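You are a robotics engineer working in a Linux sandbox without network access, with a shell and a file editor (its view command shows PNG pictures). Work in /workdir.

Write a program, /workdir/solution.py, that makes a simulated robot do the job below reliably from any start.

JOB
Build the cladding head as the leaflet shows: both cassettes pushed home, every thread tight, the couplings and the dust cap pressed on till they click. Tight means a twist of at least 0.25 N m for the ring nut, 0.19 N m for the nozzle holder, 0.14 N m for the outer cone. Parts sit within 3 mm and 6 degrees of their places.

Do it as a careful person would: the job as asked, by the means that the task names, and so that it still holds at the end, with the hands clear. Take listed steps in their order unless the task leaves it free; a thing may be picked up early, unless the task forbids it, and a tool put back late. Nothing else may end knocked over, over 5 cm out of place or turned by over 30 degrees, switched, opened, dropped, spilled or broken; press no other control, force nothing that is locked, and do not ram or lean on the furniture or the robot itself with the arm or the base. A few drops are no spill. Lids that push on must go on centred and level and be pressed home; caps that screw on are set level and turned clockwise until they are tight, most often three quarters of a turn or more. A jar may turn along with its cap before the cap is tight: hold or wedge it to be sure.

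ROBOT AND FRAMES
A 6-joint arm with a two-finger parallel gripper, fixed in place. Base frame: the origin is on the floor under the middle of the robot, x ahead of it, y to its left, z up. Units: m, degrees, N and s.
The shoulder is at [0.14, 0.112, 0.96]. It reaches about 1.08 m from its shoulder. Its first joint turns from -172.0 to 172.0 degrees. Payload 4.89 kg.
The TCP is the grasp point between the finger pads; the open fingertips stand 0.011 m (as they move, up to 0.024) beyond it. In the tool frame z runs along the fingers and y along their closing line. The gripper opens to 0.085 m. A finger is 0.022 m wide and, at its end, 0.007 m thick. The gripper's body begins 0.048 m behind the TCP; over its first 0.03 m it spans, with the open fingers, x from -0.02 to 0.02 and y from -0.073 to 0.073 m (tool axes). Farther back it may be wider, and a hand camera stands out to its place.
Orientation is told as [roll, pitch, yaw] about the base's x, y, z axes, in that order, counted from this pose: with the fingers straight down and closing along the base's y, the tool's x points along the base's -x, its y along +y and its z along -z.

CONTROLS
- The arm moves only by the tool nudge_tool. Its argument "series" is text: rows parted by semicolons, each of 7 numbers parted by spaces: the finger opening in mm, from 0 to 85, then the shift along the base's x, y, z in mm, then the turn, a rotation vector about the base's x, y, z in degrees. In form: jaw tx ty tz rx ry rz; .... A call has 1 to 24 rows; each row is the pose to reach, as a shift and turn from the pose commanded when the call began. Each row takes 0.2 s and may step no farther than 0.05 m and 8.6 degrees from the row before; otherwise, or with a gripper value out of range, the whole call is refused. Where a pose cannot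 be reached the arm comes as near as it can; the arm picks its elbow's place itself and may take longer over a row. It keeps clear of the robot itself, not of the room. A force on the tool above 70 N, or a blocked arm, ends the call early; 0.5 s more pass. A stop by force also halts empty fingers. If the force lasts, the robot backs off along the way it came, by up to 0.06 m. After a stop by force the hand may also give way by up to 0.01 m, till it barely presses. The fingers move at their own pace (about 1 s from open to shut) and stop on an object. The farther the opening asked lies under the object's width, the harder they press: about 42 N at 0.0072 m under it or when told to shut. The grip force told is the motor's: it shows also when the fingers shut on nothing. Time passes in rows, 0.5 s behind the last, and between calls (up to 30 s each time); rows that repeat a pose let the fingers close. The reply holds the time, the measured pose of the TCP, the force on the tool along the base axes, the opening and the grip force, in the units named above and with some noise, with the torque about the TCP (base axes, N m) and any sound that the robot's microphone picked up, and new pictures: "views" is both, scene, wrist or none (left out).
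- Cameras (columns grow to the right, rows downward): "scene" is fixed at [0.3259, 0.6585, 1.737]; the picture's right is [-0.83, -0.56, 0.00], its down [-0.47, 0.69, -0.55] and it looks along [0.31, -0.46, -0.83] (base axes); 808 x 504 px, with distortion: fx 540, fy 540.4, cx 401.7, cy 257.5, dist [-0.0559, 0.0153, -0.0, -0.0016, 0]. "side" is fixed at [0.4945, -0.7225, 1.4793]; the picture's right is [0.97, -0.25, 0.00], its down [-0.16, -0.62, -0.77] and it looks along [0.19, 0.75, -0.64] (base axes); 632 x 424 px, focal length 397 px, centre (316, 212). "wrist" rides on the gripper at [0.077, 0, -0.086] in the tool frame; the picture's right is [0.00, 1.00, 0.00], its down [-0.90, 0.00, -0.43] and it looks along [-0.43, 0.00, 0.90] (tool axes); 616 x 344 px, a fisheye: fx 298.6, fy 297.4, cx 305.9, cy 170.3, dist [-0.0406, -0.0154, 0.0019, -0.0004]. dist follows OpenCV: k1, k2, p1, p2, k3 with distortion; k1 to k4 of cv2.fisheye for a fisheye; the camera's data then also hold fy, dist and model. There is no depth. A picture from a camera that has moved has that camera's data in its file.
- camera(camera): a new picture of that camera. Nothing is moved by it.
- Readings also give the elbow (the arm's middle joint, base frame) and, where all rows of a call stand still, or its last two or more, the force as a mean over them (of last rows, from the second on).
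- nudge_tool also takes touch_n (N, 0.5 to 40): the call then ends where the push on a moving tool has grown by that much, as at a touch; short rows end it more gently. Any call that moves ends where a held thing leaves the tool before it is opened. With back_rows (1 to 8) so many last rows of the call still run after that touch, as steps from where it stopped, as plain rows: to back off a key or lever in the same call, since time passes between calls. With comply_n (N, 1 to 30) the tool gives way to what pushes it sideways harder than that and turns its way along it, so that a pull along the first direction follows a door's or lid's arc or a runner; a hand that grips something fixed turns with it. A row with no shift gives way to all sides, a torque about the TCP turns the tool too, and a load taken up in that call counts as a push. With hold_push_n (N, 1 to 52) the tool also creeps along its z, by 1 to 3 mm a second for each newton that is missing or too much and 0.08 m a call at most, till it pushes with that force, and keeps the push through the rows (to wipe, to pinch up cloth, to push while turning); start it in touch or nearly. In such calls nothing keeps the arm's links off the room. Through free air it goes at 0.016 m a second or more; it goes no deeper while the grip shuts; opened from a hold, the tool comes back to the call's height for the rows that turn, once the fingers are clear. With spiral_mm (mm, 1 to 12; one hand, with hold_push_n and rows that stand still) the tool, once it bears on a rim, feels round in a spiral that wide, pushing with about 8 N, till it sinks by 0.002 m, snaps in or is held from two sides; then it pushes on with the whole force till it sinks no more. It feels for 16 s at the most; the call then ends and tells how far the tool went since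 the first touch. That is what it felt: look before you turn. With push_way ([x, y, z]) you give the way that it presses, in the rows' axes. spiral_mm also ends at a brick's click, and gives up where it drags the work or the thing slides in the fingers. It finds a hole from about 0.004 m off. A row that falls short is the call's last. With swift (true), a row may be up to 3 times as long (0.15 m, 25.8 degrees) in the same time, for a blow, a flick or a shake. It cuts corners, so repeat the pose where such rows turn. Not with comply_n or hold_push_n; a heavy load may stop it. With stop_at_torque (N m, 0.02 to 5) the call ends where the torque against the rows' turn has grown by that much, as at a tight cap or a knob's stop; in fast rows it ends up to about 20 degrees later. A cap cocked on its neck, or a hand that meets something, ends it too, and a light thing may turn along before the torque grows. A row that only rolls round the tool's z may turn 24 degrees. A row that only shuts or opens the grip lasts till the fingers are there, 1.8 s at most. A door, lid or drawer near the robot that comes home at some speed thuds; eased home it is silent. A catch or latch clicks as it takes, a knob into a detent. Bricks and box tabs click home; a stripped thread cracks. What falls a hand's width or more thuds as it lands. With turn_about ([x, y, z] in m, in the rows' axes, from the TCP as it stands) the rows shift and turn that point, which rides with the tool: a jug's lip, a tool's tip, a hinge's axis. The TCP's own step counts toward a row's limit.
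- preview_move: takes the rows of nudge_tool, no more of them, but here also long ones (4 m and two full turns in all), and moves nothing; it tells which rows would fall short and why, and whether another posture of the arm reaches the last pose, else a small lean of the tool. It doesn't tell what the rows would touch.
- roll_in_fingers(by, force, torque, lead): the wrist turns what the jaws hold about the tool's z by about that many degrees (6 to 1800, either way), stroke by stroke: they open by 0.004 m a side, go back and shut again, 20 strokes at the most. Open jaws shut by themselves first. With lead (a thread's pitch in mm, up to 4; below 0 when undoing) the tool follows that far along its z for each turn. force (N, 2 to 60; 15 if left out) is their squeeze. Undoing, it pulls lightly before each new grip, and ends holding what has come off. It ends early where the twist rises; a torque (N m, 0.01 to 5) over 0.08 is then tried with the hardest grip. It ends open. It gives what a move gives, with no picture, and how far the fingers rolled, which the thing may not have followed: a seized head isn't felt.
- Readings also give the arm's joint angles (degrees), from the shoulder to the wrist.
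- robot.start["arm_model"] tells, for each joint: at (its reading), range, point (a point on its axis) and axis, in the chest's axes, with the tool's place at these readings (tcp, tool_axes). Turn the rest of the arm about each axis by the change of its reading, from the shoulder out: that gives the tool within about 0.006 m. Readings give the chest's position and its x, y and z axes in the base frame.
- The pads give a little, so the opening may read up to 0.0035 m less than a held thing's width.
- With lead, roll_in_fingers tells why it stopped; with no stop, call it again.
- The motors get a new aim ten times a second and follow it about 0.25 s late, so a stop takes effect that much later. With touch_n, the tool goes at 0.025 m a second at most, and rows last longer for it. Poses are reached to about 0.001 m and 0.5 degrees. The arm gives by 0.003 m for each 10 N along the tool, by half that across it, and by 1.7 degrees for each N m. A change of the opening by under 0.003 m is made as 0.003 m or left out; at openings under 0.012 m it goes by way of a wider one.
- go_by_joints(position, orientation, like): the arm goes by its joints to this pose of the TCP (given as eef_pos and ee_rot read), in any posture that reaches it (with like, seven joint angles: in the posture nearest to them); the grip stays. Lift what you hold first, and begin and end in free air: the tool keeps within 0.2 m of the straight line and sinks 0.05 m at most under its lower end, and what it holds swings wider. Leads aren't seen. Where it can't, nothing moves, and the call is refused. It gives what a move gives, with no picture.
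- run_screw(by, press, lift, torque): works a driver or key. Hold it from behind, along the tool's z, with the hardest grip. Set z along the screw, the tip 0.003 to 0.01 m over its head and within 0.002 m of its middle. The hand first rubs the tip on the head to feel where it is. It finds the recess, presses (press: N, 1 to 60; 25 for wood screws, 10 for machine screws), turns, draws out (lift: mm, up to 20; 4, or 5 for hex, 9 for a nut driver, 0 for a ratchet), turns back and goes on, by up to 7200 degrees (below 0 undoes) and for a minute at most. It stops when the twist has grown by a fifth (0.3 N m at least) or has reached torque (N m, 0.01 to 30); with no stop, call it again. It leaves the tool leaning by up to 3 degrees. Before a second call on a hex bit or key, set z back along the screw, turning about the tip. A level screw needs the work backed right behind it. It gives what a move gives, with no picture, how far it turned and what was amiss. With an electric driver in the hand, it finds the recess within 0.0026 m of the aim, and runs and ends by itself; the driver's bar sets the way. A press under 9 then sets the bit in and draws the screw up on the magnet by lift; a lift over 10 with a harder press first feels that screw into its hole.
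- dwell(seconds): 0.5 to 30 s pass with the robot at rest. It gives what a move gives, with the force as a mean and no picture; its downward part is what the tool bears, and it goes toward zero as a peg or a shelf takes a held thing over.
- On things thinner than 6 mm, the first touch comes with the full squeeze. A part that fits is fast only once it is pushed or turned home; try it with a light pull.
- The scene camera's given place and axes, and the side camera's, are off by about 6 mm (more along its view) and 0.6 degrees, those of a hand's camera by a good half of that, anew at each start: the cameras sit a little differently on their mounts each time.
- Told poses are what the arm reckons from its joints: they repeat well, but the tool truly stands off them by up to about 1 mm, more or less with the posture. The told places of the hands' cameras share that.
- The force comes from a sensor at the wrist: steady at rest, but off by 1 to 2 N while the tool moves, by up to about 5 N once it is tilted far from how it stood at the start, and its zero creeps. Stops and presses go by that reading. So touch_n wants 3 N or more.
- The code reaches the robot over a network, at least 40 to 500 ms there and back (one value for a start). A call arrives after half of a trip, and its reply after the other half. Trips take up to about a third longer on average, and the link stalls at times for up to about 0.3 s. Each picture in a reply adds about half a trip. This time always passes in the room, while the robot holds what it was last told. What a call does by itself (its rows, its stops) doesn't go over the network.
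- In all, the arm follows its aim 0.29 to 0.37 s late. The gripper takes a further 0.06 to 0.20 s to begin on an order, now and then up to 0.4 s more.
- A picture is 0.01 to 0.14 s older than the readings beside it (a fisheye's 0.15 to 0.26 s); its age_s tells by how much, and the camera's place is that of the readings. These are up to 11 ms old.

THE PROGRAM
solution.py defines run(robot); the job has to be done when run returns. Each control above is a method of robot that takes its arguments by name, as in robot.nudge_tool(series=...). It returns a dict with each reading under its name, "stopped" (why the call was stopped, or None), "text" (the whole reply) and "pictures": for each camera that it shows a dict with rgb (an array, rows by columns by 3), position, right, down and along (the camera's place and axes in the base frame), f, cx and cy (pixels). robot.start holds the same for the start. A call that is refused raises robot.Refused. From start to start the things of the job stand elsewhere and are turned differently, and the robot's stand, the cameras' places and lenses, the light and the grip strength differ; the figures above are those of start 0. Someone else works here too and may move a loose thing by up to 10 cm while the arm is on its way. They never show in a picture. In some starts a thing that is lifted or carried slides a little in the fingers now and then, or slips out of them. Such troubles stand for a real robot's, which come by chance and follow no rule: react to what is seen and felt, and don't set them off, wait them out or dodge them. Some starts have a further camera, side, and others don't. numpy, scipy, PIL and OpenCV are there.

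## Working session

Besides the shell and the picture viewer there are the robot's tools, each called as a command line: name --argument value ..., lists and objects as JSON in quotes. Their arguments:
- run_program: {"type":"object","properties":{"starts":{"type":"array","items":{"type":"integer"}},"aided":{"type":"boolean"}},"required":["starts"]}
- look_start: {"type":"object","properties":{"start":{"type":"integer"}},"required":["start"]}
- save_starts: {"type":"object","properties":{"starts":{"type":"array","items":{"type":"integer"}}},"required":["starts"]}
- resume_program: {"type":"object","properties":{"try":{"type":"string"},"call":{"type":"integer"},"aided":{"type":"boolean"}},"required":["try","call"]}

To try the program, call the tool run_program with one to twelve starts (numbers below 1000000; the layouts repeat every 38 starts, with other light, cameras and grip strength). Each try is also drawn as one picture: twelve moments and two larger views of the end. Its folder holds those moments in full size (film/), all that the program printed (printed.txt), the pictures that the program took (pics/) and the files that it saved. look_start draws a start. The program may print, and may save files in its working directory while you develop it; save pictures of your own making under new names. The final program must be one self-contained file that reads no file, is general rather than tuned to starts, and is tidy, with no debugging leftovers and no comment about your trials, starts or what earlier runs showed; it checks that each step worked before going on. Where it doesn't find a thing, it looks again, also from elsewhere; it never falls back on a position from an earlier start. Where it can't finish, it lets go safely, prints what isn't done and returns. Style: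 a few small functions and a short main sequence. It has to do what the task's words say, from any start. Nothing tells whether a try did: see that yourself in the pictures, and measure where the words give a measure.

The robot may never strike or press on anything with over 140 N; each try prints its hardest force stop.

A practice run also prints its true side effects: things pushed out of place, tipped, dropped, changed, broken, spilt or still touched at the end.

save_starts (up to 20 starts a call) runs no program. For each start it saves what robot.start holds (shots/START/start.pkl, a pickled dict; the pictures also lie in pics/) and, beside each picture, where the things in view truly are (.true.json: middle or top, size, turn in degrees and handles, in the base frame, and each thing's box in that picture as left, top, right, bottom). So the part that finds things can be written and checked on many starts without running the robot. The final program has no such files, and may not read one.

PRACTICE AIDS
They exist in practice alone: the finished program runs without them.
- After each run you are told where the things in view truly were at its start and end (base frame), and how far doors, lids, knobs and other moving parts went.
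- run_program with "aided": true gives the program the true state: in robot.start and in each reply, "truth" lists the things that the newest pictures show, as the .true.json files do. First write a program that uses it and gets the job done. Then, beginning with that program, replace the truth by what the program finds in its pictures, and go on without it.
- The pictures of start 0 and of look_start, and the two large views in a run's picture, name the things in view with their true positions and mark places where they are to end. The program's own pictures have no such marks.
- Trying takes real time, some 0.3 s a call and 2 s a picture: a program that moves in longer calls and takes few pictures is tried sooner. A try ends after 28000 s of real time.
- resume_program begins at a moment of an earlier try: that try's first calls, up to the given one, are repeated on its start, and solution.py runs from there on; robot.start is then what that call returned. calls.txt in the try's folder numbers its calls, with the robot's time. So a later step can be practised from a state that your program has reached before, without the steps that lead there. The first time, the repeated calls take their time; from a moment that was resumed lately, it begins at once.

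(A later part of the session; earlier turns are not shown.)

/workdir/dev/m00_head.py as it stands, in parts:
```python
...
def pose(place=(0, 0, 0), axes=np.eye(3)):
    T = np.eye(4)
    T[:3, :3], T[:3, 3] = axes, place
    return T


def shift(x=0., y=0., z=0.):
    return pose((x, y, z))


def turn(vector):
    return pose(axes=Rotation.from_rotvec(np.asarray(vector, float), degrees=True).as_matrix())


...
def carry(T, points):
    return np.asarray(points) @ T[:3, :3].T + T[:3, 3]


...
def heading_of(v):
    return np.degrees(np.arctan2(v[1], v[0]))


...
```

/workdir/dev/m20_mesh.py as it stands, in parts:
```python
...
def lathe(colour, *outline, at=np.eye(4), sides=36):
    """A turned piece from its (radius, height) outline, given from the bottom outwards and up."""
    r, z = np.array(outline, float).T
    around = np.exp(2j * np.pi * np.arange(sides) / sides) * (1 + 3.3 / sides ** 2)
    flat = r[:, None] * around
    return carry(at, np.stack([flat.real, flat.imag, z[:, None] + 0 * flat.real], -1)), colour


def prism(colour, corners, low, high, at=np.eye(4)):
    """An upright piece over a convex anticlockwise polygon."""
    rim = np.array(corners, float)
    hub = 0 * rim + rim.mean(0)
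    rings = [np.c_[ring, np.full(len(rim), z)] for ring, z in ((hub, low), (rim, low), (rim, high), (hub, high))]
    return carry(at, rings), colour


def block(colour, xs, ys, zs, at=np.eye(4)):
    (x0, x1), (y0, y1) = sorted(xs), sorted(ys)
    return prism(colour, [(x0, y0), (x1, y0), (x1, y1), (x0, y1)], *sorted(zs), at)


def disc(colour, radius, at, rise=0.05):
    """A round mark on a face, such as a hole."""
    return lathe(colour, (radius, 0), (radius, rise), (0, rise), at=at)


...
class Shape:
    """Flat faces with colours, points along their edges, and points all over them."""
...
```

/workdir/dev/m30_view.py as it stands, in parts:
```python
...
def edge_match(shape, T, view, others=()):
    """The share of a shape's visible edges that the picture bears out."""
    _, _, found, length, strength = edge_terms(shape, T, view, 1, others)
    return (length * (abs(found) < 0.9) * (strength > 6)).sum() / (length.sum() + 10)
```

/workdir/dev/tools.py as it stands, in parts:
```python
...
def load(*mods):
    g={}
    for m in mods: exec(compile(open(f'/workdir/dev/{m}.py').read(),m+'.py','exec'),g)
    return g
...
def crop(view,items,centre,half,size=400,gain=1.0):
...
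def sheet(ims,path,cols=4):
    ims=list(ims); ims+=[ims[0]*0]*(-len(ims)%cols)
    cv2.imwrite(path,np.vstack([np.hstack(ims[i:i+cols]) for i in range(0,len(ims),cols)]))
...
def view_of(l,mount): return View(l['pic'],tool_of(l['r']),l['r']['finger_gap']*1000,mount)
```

```bash
cd /workdir; ls v | head -80; ls runs runs/007 shots/0 shots/0/pics; cat shots/0/pics/*scene*.true.json | head -c 3500; cat dev/base0.py | head -60
```

```text
a.png
b.png
leaf0.png
leaf1.png
leaf2.png
m0.png
m12.png
m18.png
m24.png
m30.png
m36.png
m6.png
p0.png
p16.png
p32.png
runs:
003_start8
004_start0
005_start0
007_start0

shots/0:
pics
start.pkl

shots/0/pics:
000_scene.json
000_scene.png
000_scene.true.json
000_side.json
000_side.png
000_side.true.json
000_wrist.json
000_wrist.png
000_wrist.true.json
{"time_s": 0.0, "things": [{"name": "lens cassette", "centre": [0.7, 0.108, 0.747], "size": [0.05, 0.086, 0.015], "yaw": 117.0, "tilt": 0, "foot_top_z": [0.74, 0.755], "box": [381, 244, 420, 267]}, {"name": "window cassette", "centre": [0.652, -0.073, 0.747], "size": [0.05, 0.086, 0.015], "yaw": 95.0, "tilt": 0, "foot_top_z": [0.74, 0.755], "box": [443, 200, 481, 227]}, {"name": "insulator ring", "centre": [0.611, 0.493, 0.745], "size": [0.052, 0.052, 0.01], "yaw": 137.0, "tilt": 0, "foot_top_z": [0.74, 0.75], "box": [309, 407, 338, 435]}, {"name": "cooling jacket", "centre": [0.884, 0.306, 0.751], "size": [0.056, 0.056, 0.022], "yaw": 43.0, "tilt": 0, "foot_top_z": [0.74, 0.762], "box": [265, 264, 293, 292]}, {"name": "spacer ring", "centre": [0.65, 0.216, 0.745], "size": [0.046, 0.046, 0.01], "yaw": -90.0, "tilt": 0, "foot_top_z": [0.74, 0.75], "box": [380, 292, 403, 314]}, {"name": "jet carrier", "centre": [0.822, 0.566, 0.755], "size": [0.104, 0.104, 0.03], "yaw": 86.0, "tilt": 0, "foot_top_z":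 [0.74, 0.77], "box": [179, 355, 252, 426]}, {"name": "gas diffuser", "centre": [0.795, 0.409, 0.745], "size": [0.036, 0.036, 0.01], "yaw": -98.0, "tilt": 0, "foot_top_z": [0.74, 0.75], "box": [270, 327, 289, 345]}, {"name": "inner cone", "centre": [0.844, 0.032, 0.758], "size": [0.016, 0.016, 0.036], "yaw": 54.0, "tilt": 0, "foot_top_z": [0.74, 0.776], "box": [365, 197, 372, 206]}, {"name": "powder jet", "centre": [0.927, 0.046, 0.764], "size": [0.014, 0.014, 0.047], "yaw": -91.0, "tilt": 0, "foot_top_z": [0.74, 0.787], "box": [334, 183, 340, 194]}, {"name": "powder jet", "centre": [0.937, -0.225, 0.764], "size": [0.014, 0.014, 0.047], "yaw": -65.0, "tilt": 0, "foot_top_z": [0.74, 0.787], "box": [396, 116, 401, 131]}, {"name": "powder jet", "centre": [0.707, 0.008, 0.764], "size": [0.014, 0.014, 0.047], "yaw": 55.0, "tilt": 0, "foot_top_z": [0.74, 0.787], "box": [420, 213, 426, 228]}, {"name": "powder jet", "centre": [0.638, -0.178, 0.764], "size": [0.014, 0.014, 0.047], "yaw": -5.0, "tilt": 0, "foot_top_z": [0.74, 0.787], "box": [486, 176, 492, 190]}, {"name": "blue coupling", "centre": [0.63, -0.019, 0.748], "size": [0.016, 0.016, 0.041], "yaw": 6.0, "tilt": 90, "foot_top_z": [0.74, 0.756], "box": [449, 228, 466, 237]}, {"name": "red coupling", "centre": [0.672, -0.369, 0.748], "size": [0.016, 0.016, 0.041], "yaw": -24.0, "tilt": 90, "foot_top_z": [0.74, 0.756], "box": [506, 130, 518, 142]}, {"name": "green coupling", "centre": [0.588, -0.155, 0.748], "size": [0.016, 0.016, 0.041], "yaw": -94.0, "tilt": 90, "foot_top_z": [0.74, 0.756], "box": [495, 195, 507, 208]}, {"name": "ring nut", "centre": [0.908, 0.173, 0.747], "size": [0.042, 0.042, 0.014], "yaw": -82.0, "tilt": 0, "foot_top_z": [0.74, 0.754], "box": [300, 224, 319, 241]}]}import numpy as np, cv2, time, pickle
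from scipy.spatial.transform import Rotation as Rot
R0 = np.diag([-1., 1., -1.])
def unit(v):
    v=np.asarray(v,float); return v/np.linalg.norm(v,axis=-1,keepdims=True)
def rot_of(rpy): return Rot.from_euler('xyz', rpy, degrees=True).as_matrix() @ R0
def rpy_of(R): return Rot.from_matrix(R @ R0).as_euler('xyz', degrees=True)
def rv(v): return Rot.from_rotvec(np.asarray(v,float), degrees=True).as_matrix()
def tool(yaw, lean=0.):
    return rv([0,0,yaw]) @ rv([0,-lean,0]) @ R0
class Cam:
    def __init__(s, p):
        s.rgb=p.get('rgb'); s.t=np.array(p['position'],float)
        s.R=np.array([p['right'],p['down'],p['along']],float).T
        u,_,vt=np.linalg.svd(s.R); s.R=u@vt
        s.fx=p['f']; s.fy=p.get('fy',p['f']); s.cx=p['cx']; s.cy=p['cy']
        s.model=p.get('model'); s.dist=np.array(p.get('dist',[0,0,0,0,0]),float)
        s.K=np.array([[s.fx,0,s.cx],[0,s.fy,s.cy],[0,0,1]])
    def project(s,P):
        P=np.asarray(P,float); q=(P-s.t)@s.R
        x,y,z=q[...,0],q[...,1],q[...,2]
        if s.model=='fisheye':
            r=np.hypot(x,y)+1e-12; th=np.arctan2(r,z); k=s.dist; t2=th*th
            d=th*(1+t2*(k[0]+t2*(k[1]+t2*(k[2]+t2*k[3]))))/r
            a,b=x*d,y*d
        else:
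            x,y=x/z,y/z; k1,k2,p1,p2,k3=s.dist; r2=x*x+y*y; g=1+r2*(k1+r2*(k2+r2*k3))
            a=x*g+2*p1*x*y+p2*(r2+2*x*x); b=y*g+p1*(r2+2*y*y)+2*p2*x*y
        return np.stack([s.fx*a+s.cx,s.fy*b+s.cy],-1)
    def ray(s,uv):
        uv=np.asarray(uv,float); sh=uv.shape[:-1]; u=uv.reshape(-1,1,2)
        if s.model=='fisheye':
            a=(u[:,0,0]-s.cx)/s.fx; b=(u[:,0,1]-s.cy)/s.fy; d=np.hypot(a,b)+1e-12; th=d.copy(); k=s.dist
            for _ in range(8):
                t2=th*th; th=d/(1+t2*(k[0]+t2*(k[1]+t2*(k[2]+t2*k[3]))))
            q=np.stack([a/d*np.sin(th),b/d*np.sin(th),np.cos(th)],-1)
        else:
            n=cv2.undistortPoints(u,s.K,s.dist)[:,0]; q=unit(np.c_[n,np.ones(len(n))])
        return (q@s.R.T).reshape(sh+(3,))
    def on_plane(s,uv,z):
        d=s.ray(uv); return s.t+d*((z-s.t[2])/d[...,2])[...,None]
def triang(cams,uvs):
    A=np.zeros((3,3)); b=np.zeros(3)
    for c,uv in zip(cams,uvs):
        d=c.ray(uv); M=np.eye(3)-np.outer(d,d); A+=M; b+=M@c.t
    return np.linalg.solve(A,b)
class Arm:
    def __init__(s,robot):
        s.robot=robot; s.take(robot.start); s.p=s.pos.copy(); s.R=s.rot.copy(); s.jaw=85; s.log=[]
    def take(s,r):
        s.r=r; s.pos=np.array(r['eef_pos']); s.rot=rot_of(r['ee_rot']); return r
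    def move(s,p=None,R=None,jaw=None,step=0.04,turn=8.,hold=0,**kw):
        p=s.p if p is None else np.array(p,float); R=s.R if R is None else R
        if jaw is not None: s.jaw=jaw
        d=p-s.p; w=Rot.from_matrix(R@s.R.T).as_rotvec(degrees=True)
        n=max(1,int(np.ceil(max(np.linalg.norm(d)/step,np.linalg.norm(w)/turn))))
        fr=[(i+1)/n for i in range(n)]+[1.]*hold; f0=0
        for i in range(0,len(fr),24):
            rows=['%.1f '%s.jaw+' '.join('%.3f'%v for v in np.r_[d*(f-f0)*1000,w*(f-f0)]) for f in fr[i:i+24]]
            f0=fr[i:i+24][-1]ls: cannot access 'runs/007': No such file or directory
```

View /workdir/start0/pics/000_scene.png

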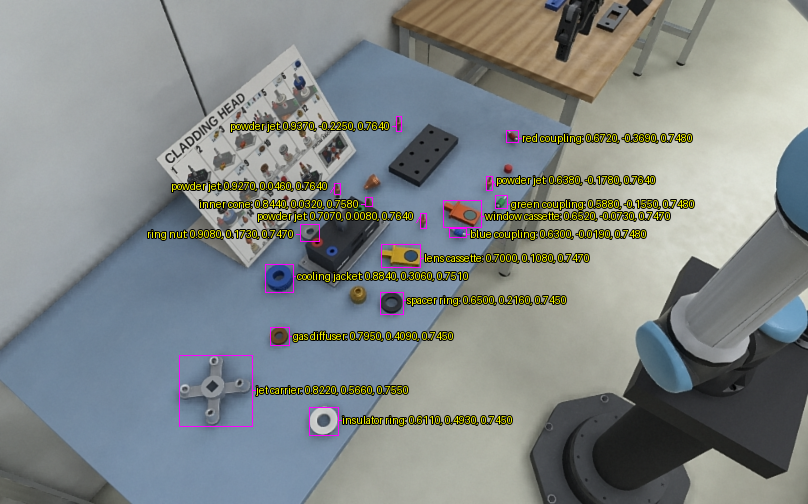

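View /workdir/v/leaf0.png

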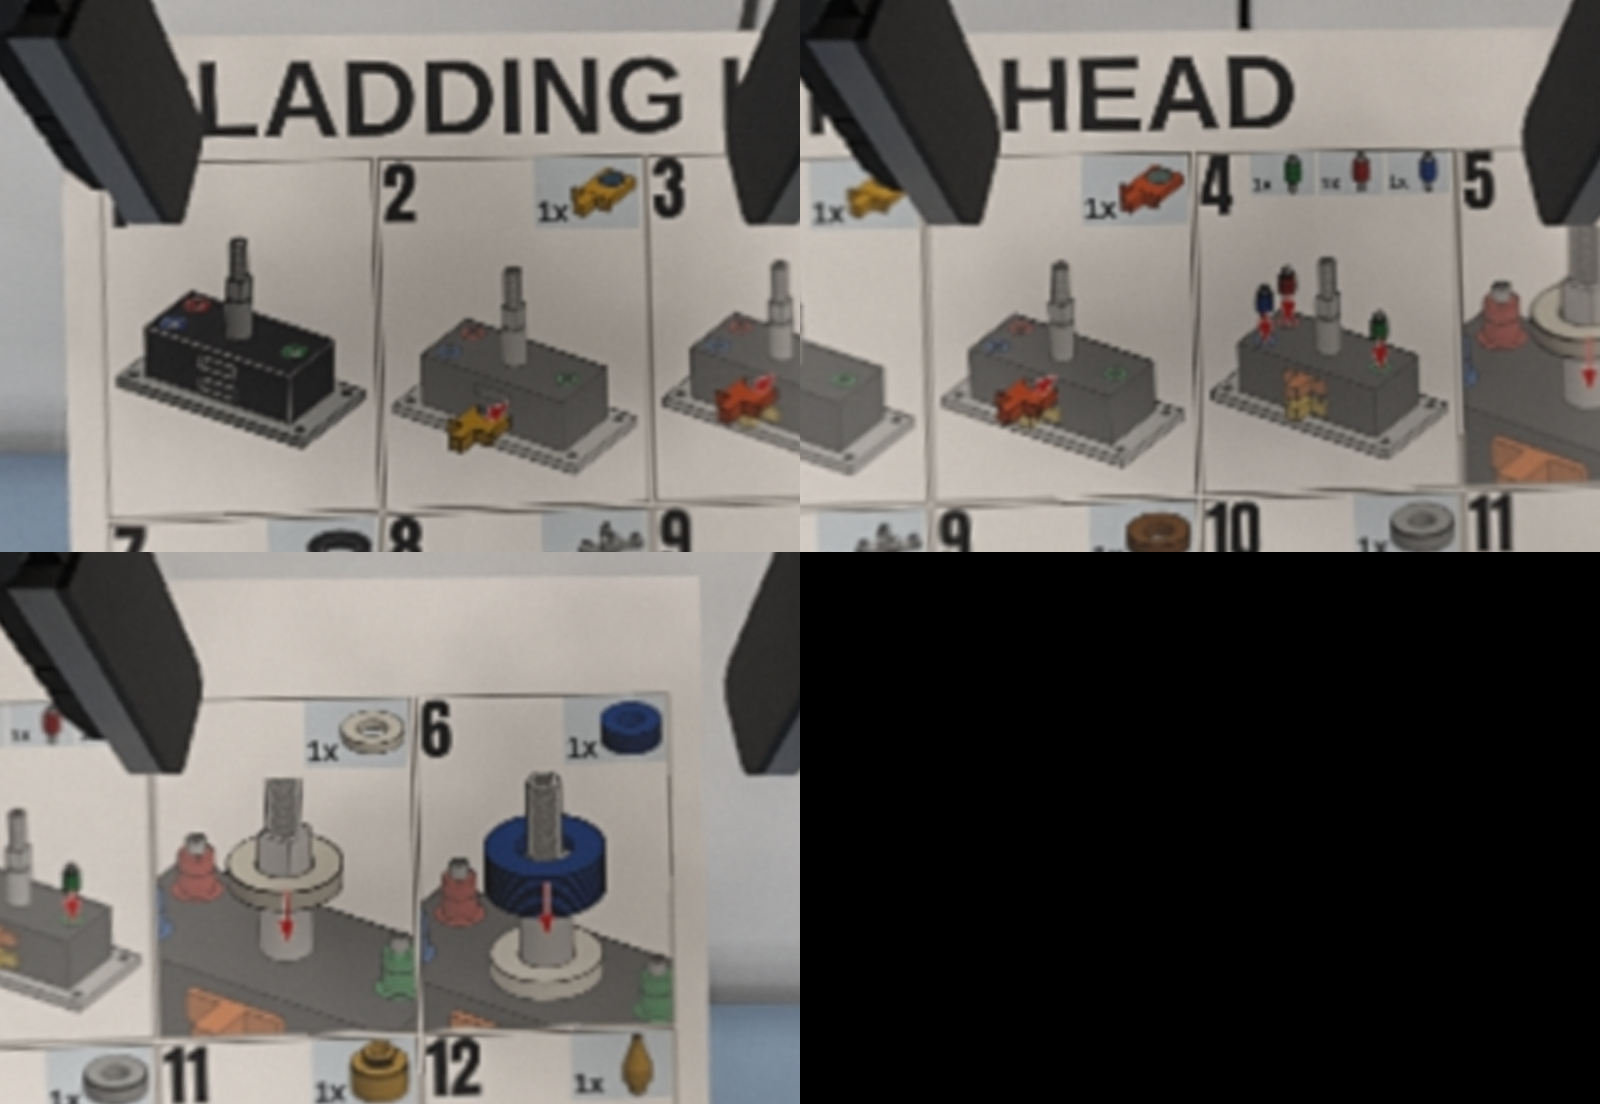

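```bash
cd /workdir; ls runs/007_start0 runs/007_start0/film | head -50; cat runs/007_start0/printed.txt | head -60; python3 -c "
import pickle
s=pickle.load(open('shots/0/start.pkl','rb'))
print(s.keys()); print(s['text']); print({k:v for k,v in s['pictures']['scene'].items() if k!='rgb'})
for r in ('004','005','007'):
    L=pickle.load(open(f'runs/{r}_start0/log.pkl','rb')); print(r,len(L),[l.get('tag') if isinstance(l,dict) else None for l in L])
"
```

```text
runs/007_start0:
calls.txt
film
film.png
log.pkl
pics
printed.txt
solution.py

runs/007_start0/film:
00_0s.png
01_20s.png
02_42s.png
03_57s.png
04_80s.png
05_101s.png
06_124s.png
07_158s.png
08_190s.png
09_211s.png
10_254s.png
11_291s.png
settle [ 719.8 -270.6  789.6] 3.5
settle [ 719.7 -270.6  790. ] 5.0
settle [ 719.7 -270.6  790. ] 6.4
85 85.2 [ 719.9 -270.4  750.9] [ 0.1 -0.3  1.1] stopped in row 9: the force on the tool changed by as much as was asked; the commanded pose now lies on the row's line, as far along as the tool got
    [ 719.9 -270.4  750.9] [ 0.4 -0.1  0.5]
   up10 [ 0.  -0.1  9.8]
70 70.5 [ 719.7 -270.3  756.3] [-0.3 -0.1  0.1] stopped in row 7: the force on the tool changed by as much as was asked; the commanded pose now lies on the row's line, as far along as the tool got
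    [ 719.8 -270.3  756.3] [-0.1  0.1  0.3]
   up10 [0.1 0.  9.3]
55 55.300000000000004 [ 720.8 -269.8  759.9] [0.2 0.2 0.6] stopped in row 6: the force on the tool changed by as much as was asked; the commanded pose now lies on the row's line, as far along as the tool got
    [ 720.8 -269.7  759.9] [0.5 0.  0.5]
   up10 [-0.3  0.1  9.8]
40 40.4 [ 719.5 -269.9  762.8] [-0.3  0.2 -0.6] stopped in row 5: the force on the tool changed by as much as was asked; the commanded pose now lies on the row's line, as far along as the tool got
    [ 719.5 -269.9  762.8] [-0.3 -0.2 -0.6]
   up10 [-0.2  0.1  9.9]
25 25.2 [ 719.9 -270.5  764.2] [ 0.1 -0.1  0.7] stopped in row 5: the force on the tool changed by as much as was asked; the commanded pose now lies on the row's line, as far along as the tool got
    [ 719.9 -270.5  764.3] [-0.4  0.   0.7]
   up10 [-0.1  0.8  9.5]
12 12.3 [ 720.2 -269.2  764.4] [-0.2  0.   0.8] stopped in row 5: the force on the tool changed by as much as was asked; the commanded pose now lies on the row's line, as far along as the tool got
    [ 720.3 -269.2  764.4] [-0.5 -0.2  0.5]
   up10 [-0.2  0.1  9.7]
0 0.0 [ 720.  -270.4  764.1] [-0.7 -0.4  0.5] stopped in row 5: the force on the tool changed by as much as was asked; the commanded pose now lies on the row's line, as far along as the tool got
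    [ 720.1 -270.5  764.1] [-0.5 -0.3  0.3]
   up10 [-0.5 -0.1  9.8]
clock: 59.7
eef_pos: [0.7196, -0.2706, 0.7739]
ee_rot: [-0.1, -0.2, 0.0]
wrist_force: [0.1, -0.3, -0.2]
mean force: [-0.09, -0.49, 0.01]
wrist_torque: [0.05, 0.05, -0.03]
finger_gap: 0.0
finger_force: 31.0
joint angles: [-33.1, 44.2, 0.0, 85.2, 129.7, 90.0, -33.1]
elbow: [0.3121, -0.1558, 1.265]
joints allow a turn about the tool's z of: [200.0, -140.0]
chest position: [0.0001, 0.0001, 0.96]
chest axes: [[1.0, 0.0, 0.0], [0.0, 1.0, 0.0], [0.0, 0.0, 1.0]]
skip carrier 30 62 None
skip jacket -90 35 None
real 88.19481563568115 290.2
dict_keys(['stopped', 'text', 'clock', 'eef_pos', 'ee_rot', 'wrist_force', 'wrist_torque', 'finger_gap', 'finger_force', 'joint angles', 'elbow', 'chest position', 'chest axes', 'pictures', 'arm_model'])
clock: 0.0
eef_pos: [0.5334, -0.1734, 1.1978]
ee_rot: [0.0, -0.1, 0.0]
wrist_force: [0.0, 0.0, 0.0]
wrist_torque: [0.0, 0.0, 0.0]
finger_gap: 0.0852
finger_force: 0.1
joint angles: [-35.6, -0.4, 0.0, 82.4, 82.1, 90.0, -35.5]
elbow: [0.0621, 0.0069, 1.3848]
chest position: [0.0001, 0.0001, 0.96]
chest axes: [[1.0, 0.0004, 0.0], [-0.0004, 1.0, 0.0], [0.0, 0.0, 1.0]]
{'position': array([0.3259, 0.6585, 1.737 ]), 'right': array([-0.8281, -0.5606,  0.    ]), 'down': array([-0.4678,  0.6911, -0.5509]), 'along': array([ 0.3088, -0.4562, -0.8346]), 'f': 540.0, 'cx': 401.7, 'cy': 257.5, 'fy': 540.4, 'dist': array([-0.0559,  0.0153, -0.    , -0.0016,  0.    ]), 'model': 'radial', 'age_s': 0.04}
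004 14 ['', '', '', '', '', '', '', '', '', '', '', '', '', '']
005 34 ['grip', 'grip', 'grip', 'grip', 'grip', 'grip', 'jaw', 'jaw', 'jaw', 'jaw', 'jaw', 'jaw', 'jaw', 'body', 'body', 'body', 'body', 'body', 'body', 'body', 'body', 'body', 'body', 'body', 'body', 'body', 'body', 'body', 'rack', 'rack', 'rack', 'rack', 'rack', 'rack']
007 51 ['jaw', 'jaw', 'jaw', 'jaw', 'jaw', 'jaw', 'jaw', 'red', 'red', 'red', 'cap', 'cap', 'cap', 'jet', 'jet', 'jet', 'green', 'green', 'green', 'window', 'window', 'window', 'blue', 'blue', 'jet2', 'lens', 'lens', 'lens', 'holder', 'holder', 'holder', 'spacer', 'spacer', 'insul', 'insul', 'insul', 'diff', 'diff', 'carrier', 'carrier', 'carrier', 'carrier', 'jacket', 'nut', 'nut', 'inner', 'inner', 'outer', 'outer', 'outer', 'outer']
```

View /workdir/v/leaf1.png

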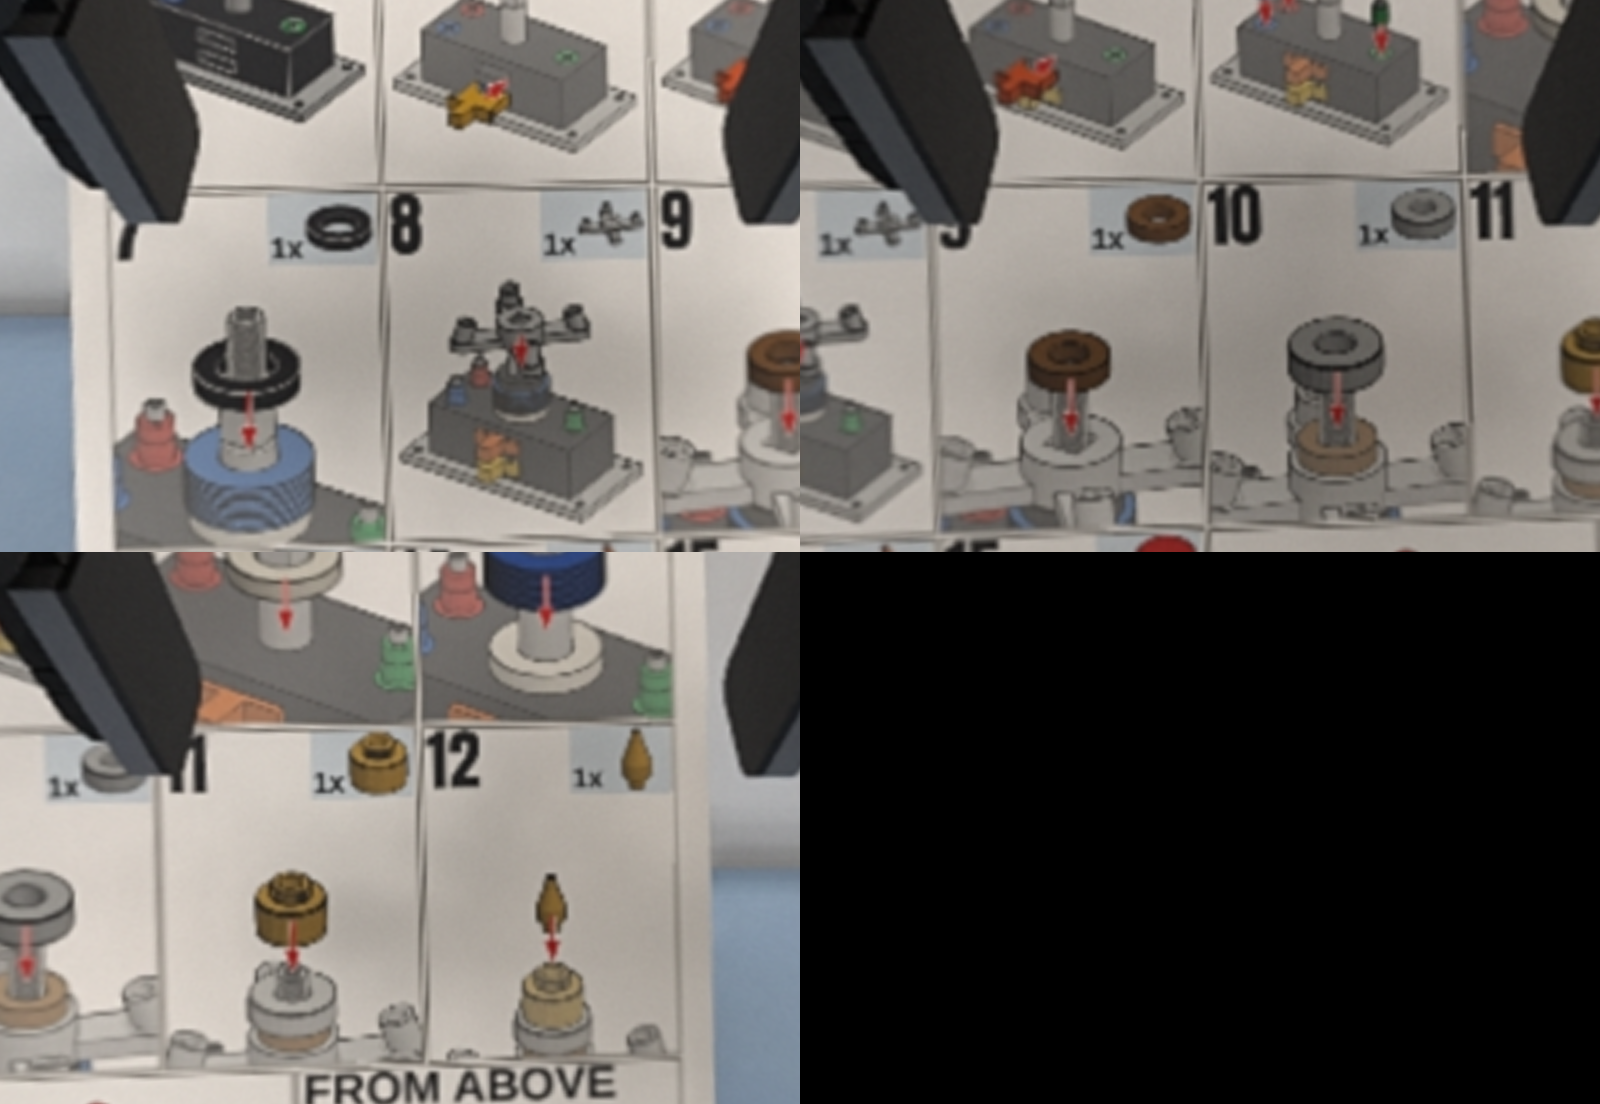

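View /workdir/v/leaf2.png

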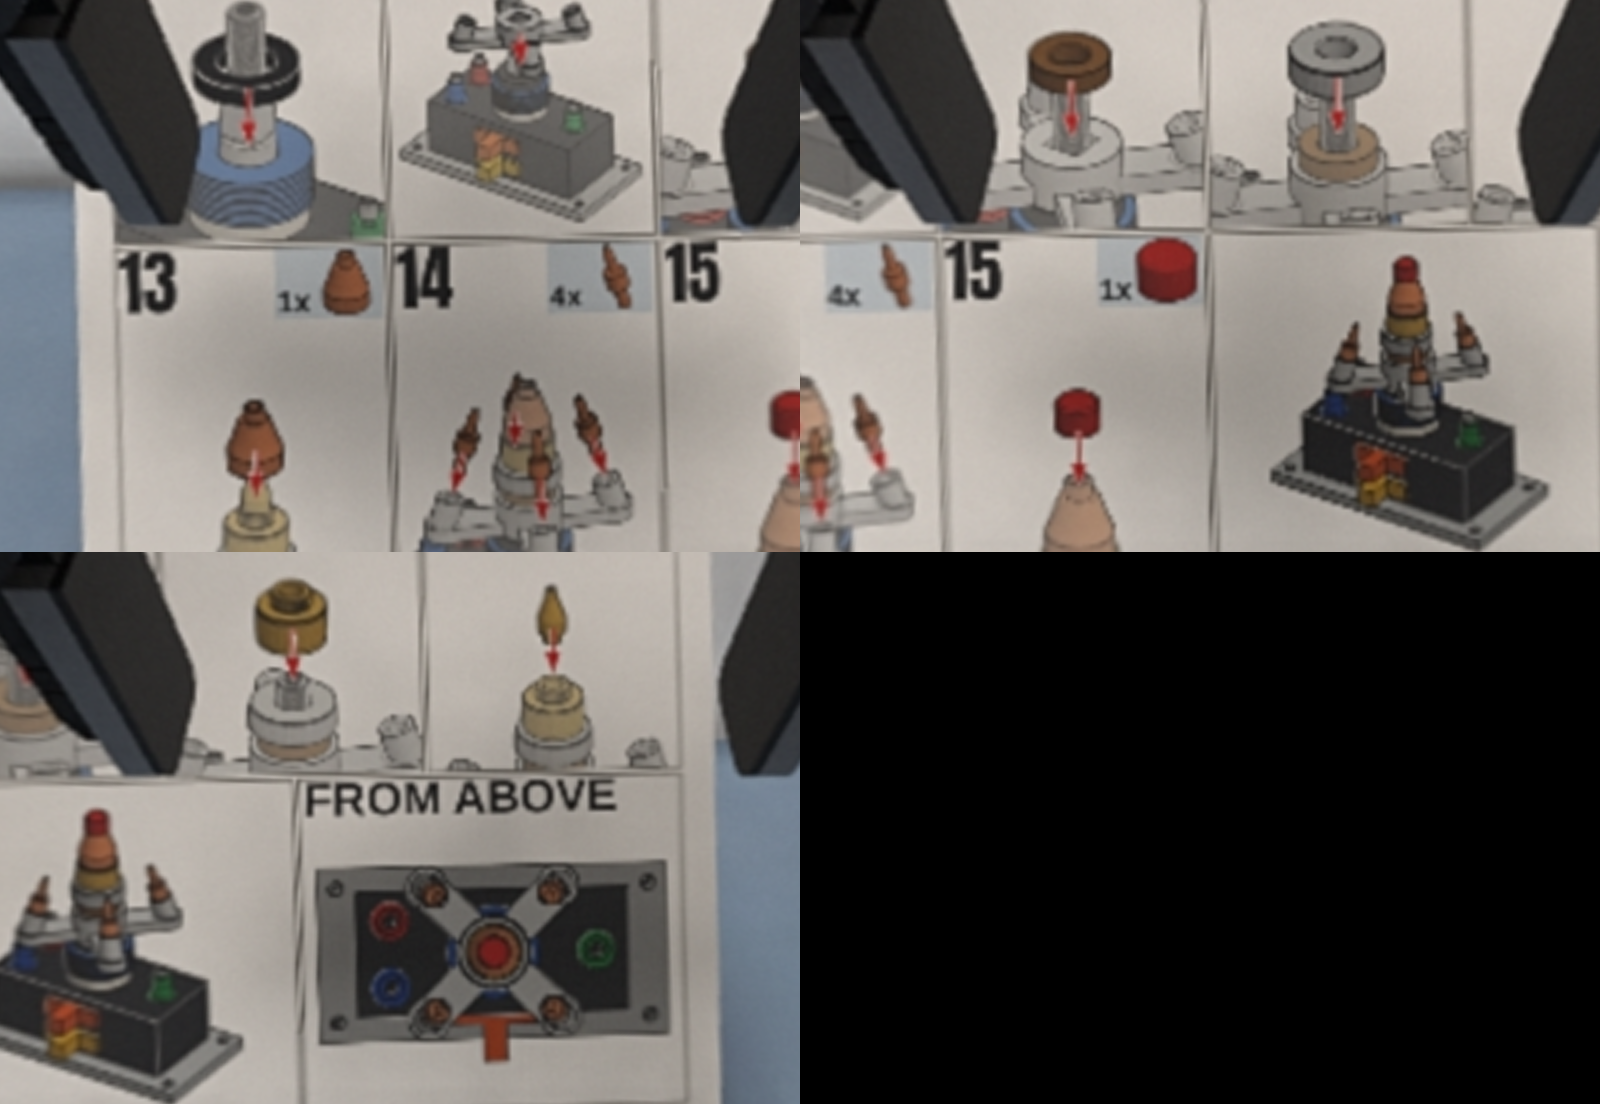

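```bash
cd /workdir; cat > dev/truth.py <<'E'
import json,glob,numpy as np
def truth(n):
    seen=[]
    for f in sorted(glob.glob(f'/workdir/shots/{n%38}/pics/*.true.json')):
        for t in json.load(open(f))['things']:
            if not any(s['name']==t['name'] and np.linalg.norm(np.subtract(s['centre'],t['centre']))<0.003 for s in seen): seen.append(t)
    return seen
E
python3 - <<'E'
import sys; sys.path.insert(0,'dev')
from truth import *
import collections
by=collections.defaultdict(list)
for n in range(38):
    T=truth(n)
    if len(T)!=16: print(n,len(T),end='; ')
    for t in T:
        x,y,z=np.array(t['centre'])*1000; r=np.hypot(x-60,y); az=np.degrees(np.arctan2(y,x-60))
        by[t['name']].append((r,n,(t['yaw']-az+180)%360-180,t['tilt']))
print()
for k,v in by.items():
    v.sort(reverse=True); print(k,len(v),'min %.0f'%v[-1][0],' '.join('%d:%.0f/%.0f'%(n,r,a) + ('L' if tl>30 else '') for r,n,a,tl in v if r>880))
E
```

```text
lens cassette 38 min 478 20:988/127 11:971/118 34:958/-79 28:910/108 19:892/98
window cassette 38 min 473 5:905/-176
insulator ring 38 min 441 28:1001/-36 17:992/-151 13:992/103 14:978/165
cooling jacket 38 min 427 36:1004/41 34:1000/-154 19:978/137 16:932/-39 23:917/152 18:903/134 26:899/19 25:899/65 22:896/-173 17:888/111 14:885/-171
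spacer ring 38 min 578 37:977/-125 16:972/151 20:962/-65 5:953/124 11:943/-23 15:936/-146 8:914/51 21:907/143 22:899/144 13:899/-111 23:881/-59
jet carrier 38 min 602 18:1069/-72 28:1041/-21 22:1032/57 29:1028/-5 25:1022/109 16:1017/40 5:1006/164 34:999/85 26:986/155 17:978/-21 15:958/-119 30:957/19 0:949/49 24:939/152 4:937/-77 14:935/22 10:934/-34 37:926/150 7:910/65 1:897/-18 2:895/160 35:888/177 6:887/-47 12:881/-60
gas diffuser 38 min 519 37:1049/-57 13:974/159 19:959/-130 27:921/158 18:918/4 12:918/154 29:917/-104 28:912/74 4:911/-45 11:900/-99 34:898/166 5:897/-171 6:887/-129
inner cone 38 min 377 
powder jet 152 min 414 6:943/-57 22:940/129 4:936/-108 37:922/-145 27:916/15 5:912/-74 0:905/-51 34:903/-174 3:901/139 27:894/-16 17:888/-64 37:888/-6 18:886/-126 22:885/-12
blue coupling 38 min 507 22:900/-57L 1:894/17L 30:891/4L 32:891/166L 13:884/177L
red coupling 38 min 428 17:947/-56L 37:913/-166L 16:902/-13L 34:889/119L
green coupling 38 min 419 17:1006/83L 22:961/49L 37:917/55L 5:900/70L 3:888/-35L
ring nut 38 min 406 22:950/-5 16:884/-56
```

```bash
cd /workdir; cat > dev/m40_parts.py <<'E'


# ---------------------------------------------------------------- the parts

TABLE = 740.
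STEEL, DARK, WHITE, YELLOW, ORANGE, RED, GREEN, BLUE, BROWN, BRASS, COPPER, GLASS, CLOTH = range(13)
PORTS = {RED: shift(20, 62, 66), BLUE: shift(-20, 62, 66), GREEN: shift(0, -62, 66)}
SLOTS = {YELLOW: 18.8, ORANGE: 42.8}
SOCKETS = [turn(a * Z) @ shift(51.5, 0, 27.5) @ turn(-15 * Y) for a in (45, -45, 135, -135)]


def body_shape(plate):
    face = shift(-38, 0, 0) @ turn(-90 * Y)
    return Shape(block(DARK, (-38, 38), (-82, 82), (10, 66)),
                 lathe(STEEL, (12, 66), (12, 108), (0, 108)),
                 block(STEEL, (-8.5, 8.5), (-8.5, 8.5), (108, 128)),
                 lathe(STEEL, (7.8, 128), (7.8, 168), (0, 168)),
                 *(lathe(colour, (11.55, 0), (11.55, .1), (4.75, .1), (4.75, 0), at=T) for colour, T in PORTS.items()),
                 *(block(DARK, (z, z + 12.4), (-20.4, 20.4), (0, .05), face) for z in SLOTS.values()),
                 *[block(STEEL, (-52, 52), (-104, 104), (0, 10))] * plate)


def cassette_shape(colour):
    return Shape(prism(colour, [(0, -20), (56, -20), (58.2, -17.8), (58.2, 17.8), (56, 20), (0, 20)], .5, 12.4),
                 block(colour, (-4.4, 0), (-24.7, 24.7), (0, 15)), block(colour, (-27, -4.4), (-6.9, 6.9), (1, 15)),
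                 disc(GLASS, 15.7, shift(38.2, 0, 12.4)))


def coupling_shape(colour):
    return Shape(lathe(STEEL, (0, 0), (3.2, 0), (4, .8), (4, 14)),
                 lathe(colour, (4, 14), (7, 14), (7.9, 14.9), (7.9, 33.1), (7, 34), (4.5, 34)),
                 lathe(STEEL, (4.5, 34), (4.5, 40.2), (3.7, 41), (0, 41)))


def carrier_shape():
    arm = [(19, -11), (50, -11)] + [(56 + 12.6 * np.cos(a), 12.6 * np.sin(a)) for a in np.linspace(-1.8, 1.8, 17)]
    return Shape(lathe(STEEL, (0, 0), (22.1, 0), (22.1, 24.4), (0, 24.4)),
                 block(CLOTH, (-8.7, 8.7), (-8.7, 8.7), (24.4, 24.45)),
                 *(prism(STEEL, arm + [(50, 11), (19, 11)], 0, 10, turn(a * Z)) for a in (45, -45, 135, -135)),
                 *(lathe(STEEL, (9, -18), (9, 0), (4.4, 0), (4.4, -14), (0, -14), at=T, sides=24) for T in SOCKETS))


def lying(radius, height, tilt):
    """A turned part on its side, resting on its rim of this radius and height."""
    return turn(tilt * Y) @ shift(-radius, 0, -height)


BODY, BODY_AND_PLATE = body_shape(0), body_shape(1)
RACK = Shape(block(DARK, (-46, 46), (-92, 92), (0, 20)), spacing=2.5,
             *(disc(DARK, 5.6, shift(x, y, 20)) for x in (-23, 23) for y in (-69, -23, 23, 69)))
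JET = Shape(lathe(COPPER, (0, 0), (3.2, 0), (3.8, .6), (3.8, 15), (7.1, 16.7), (7.1, 28.8), (3.1, 28.8), (3.1, 40.5),
                  (1.7, 47.5), (0, 47.5)))
INNER = Shape(lathe(BRASS, (0, 0), (4, 0), (4, 6), (7.5, 8), (8, 10.4), (8, 15.5), (2, 36.5), (0, 36.5)))
HOLDER = Shape(lathe(BRASS, (0, 0), (17, 0), (17, 20), (10, 20), (10, 28), (5.6, 28), (5.6, 18), (0, 18)))
OUTER = Shape(lathe(COPPER, (0, 10), (10.3, 10), (10.3, 0), (15, 0), (15, 10.5), (8, 29.6), (5.6, 36.8), (0, 36.8)))
CAP = Shape(lathe(RED, (0, 0), (9.9, 0), (9.9, 14), (0, 14)))
E
cat > /tmp/t1.py <<'E'
exec(open('/workdir/dev/tools.py').read())
exec(open('/workdir/dev/m40_parts.py').read())
L=pickle.load(open('/workdir/runs/007_start0/log.pkl','rb')); M=np.load('/workdir/dev/M0.npy')
V=lambda t:[view_of(l,M) for l in L if l['tag']==t]
ims=[]
def show(tag,sh,T,half,idx=(0,1),slack=(2,2,.1,.1,.1,3)):
    vs=V(tag); T=fit(sh,T,vs,np.array(slack),reaches=(6,4,3,2,1.5,1,1))
    print(tag,T[:3,3],T[:3,2],heading_of(T[:3,0]),[round(edge_match(sh,T,v),2) for v in vs])
    for i in idx: ims.append(crop(vs[i],[(sh,T)],carry(T,sh.centre),half,330,1.25))
show('carrier',carrier_shape(),shift(822,566,740)@turn((86-45)*Z),75,(0,2,3))
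show('outer',OUTER,pose((872.2,-41.3,758.5))@turn(68.3*Z)@turn(109.3*Y),28,(0,1,2),(2,2,1,3,3,3))
show('holder',HOLDER,shift(717.5,242.8,740),28,(0,2))
show('cap',CAP,shift(626,-261,740),18,(0,2))
show('jet',JET,shift(638,-178,740),30,(0,))
show('inner',INNER,shift(844,32,740),25,(0,))
sheet(ims,'/workdir/v/a.png',4)
for s in (BODY,BODY_AND_PLATE,RACK,JET,carrier_shape()): print(len(s.faces),len(s.edge_points),len(s.skin))
E
python3 /tmp/t1.py
```

```text
carrier [821.72 565.37 739.88] [-0. -0.  1.] 40.84517778245189 [np.float64(0.2), np.float64(0.19), np.float64(0.17), np.float64(0.17)]
outer [872.28 -40.08 758.47] [ 0.35  0.87 -0.34] -111.42064802784202 [np.float64(0.77), np.float64(0.81), np.float64(0.8), np.float64(0.83)]
holder [717.5  242.71 740.03] [-0. -0.  1.] -0.3274204684859449 [np.float64(0.69), np.float64(0.77), np.float64(0.74)]
cap [ 625.91 -260.65  739.99] [0. 0. 1.] 0.0074569529957852435 [np.float64(0.45), np.float64(0.36), np.float64(0.75)]
jet [ 638.14 -178.31  739.99] [-0.  0.  1.] -0.013796013506249405 [np.float64(0.81), np.float64(0.85), np.float64(0.79)]
inner [844.69  31.94 740.  ] [0. 0. 1.] -0.0021871415749151702 [np.float64(0.86), np.float64(0.87)]
516 3656 8526
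528 4520 14793
588 764 2646
324 1548 330
756 4769 4360
```

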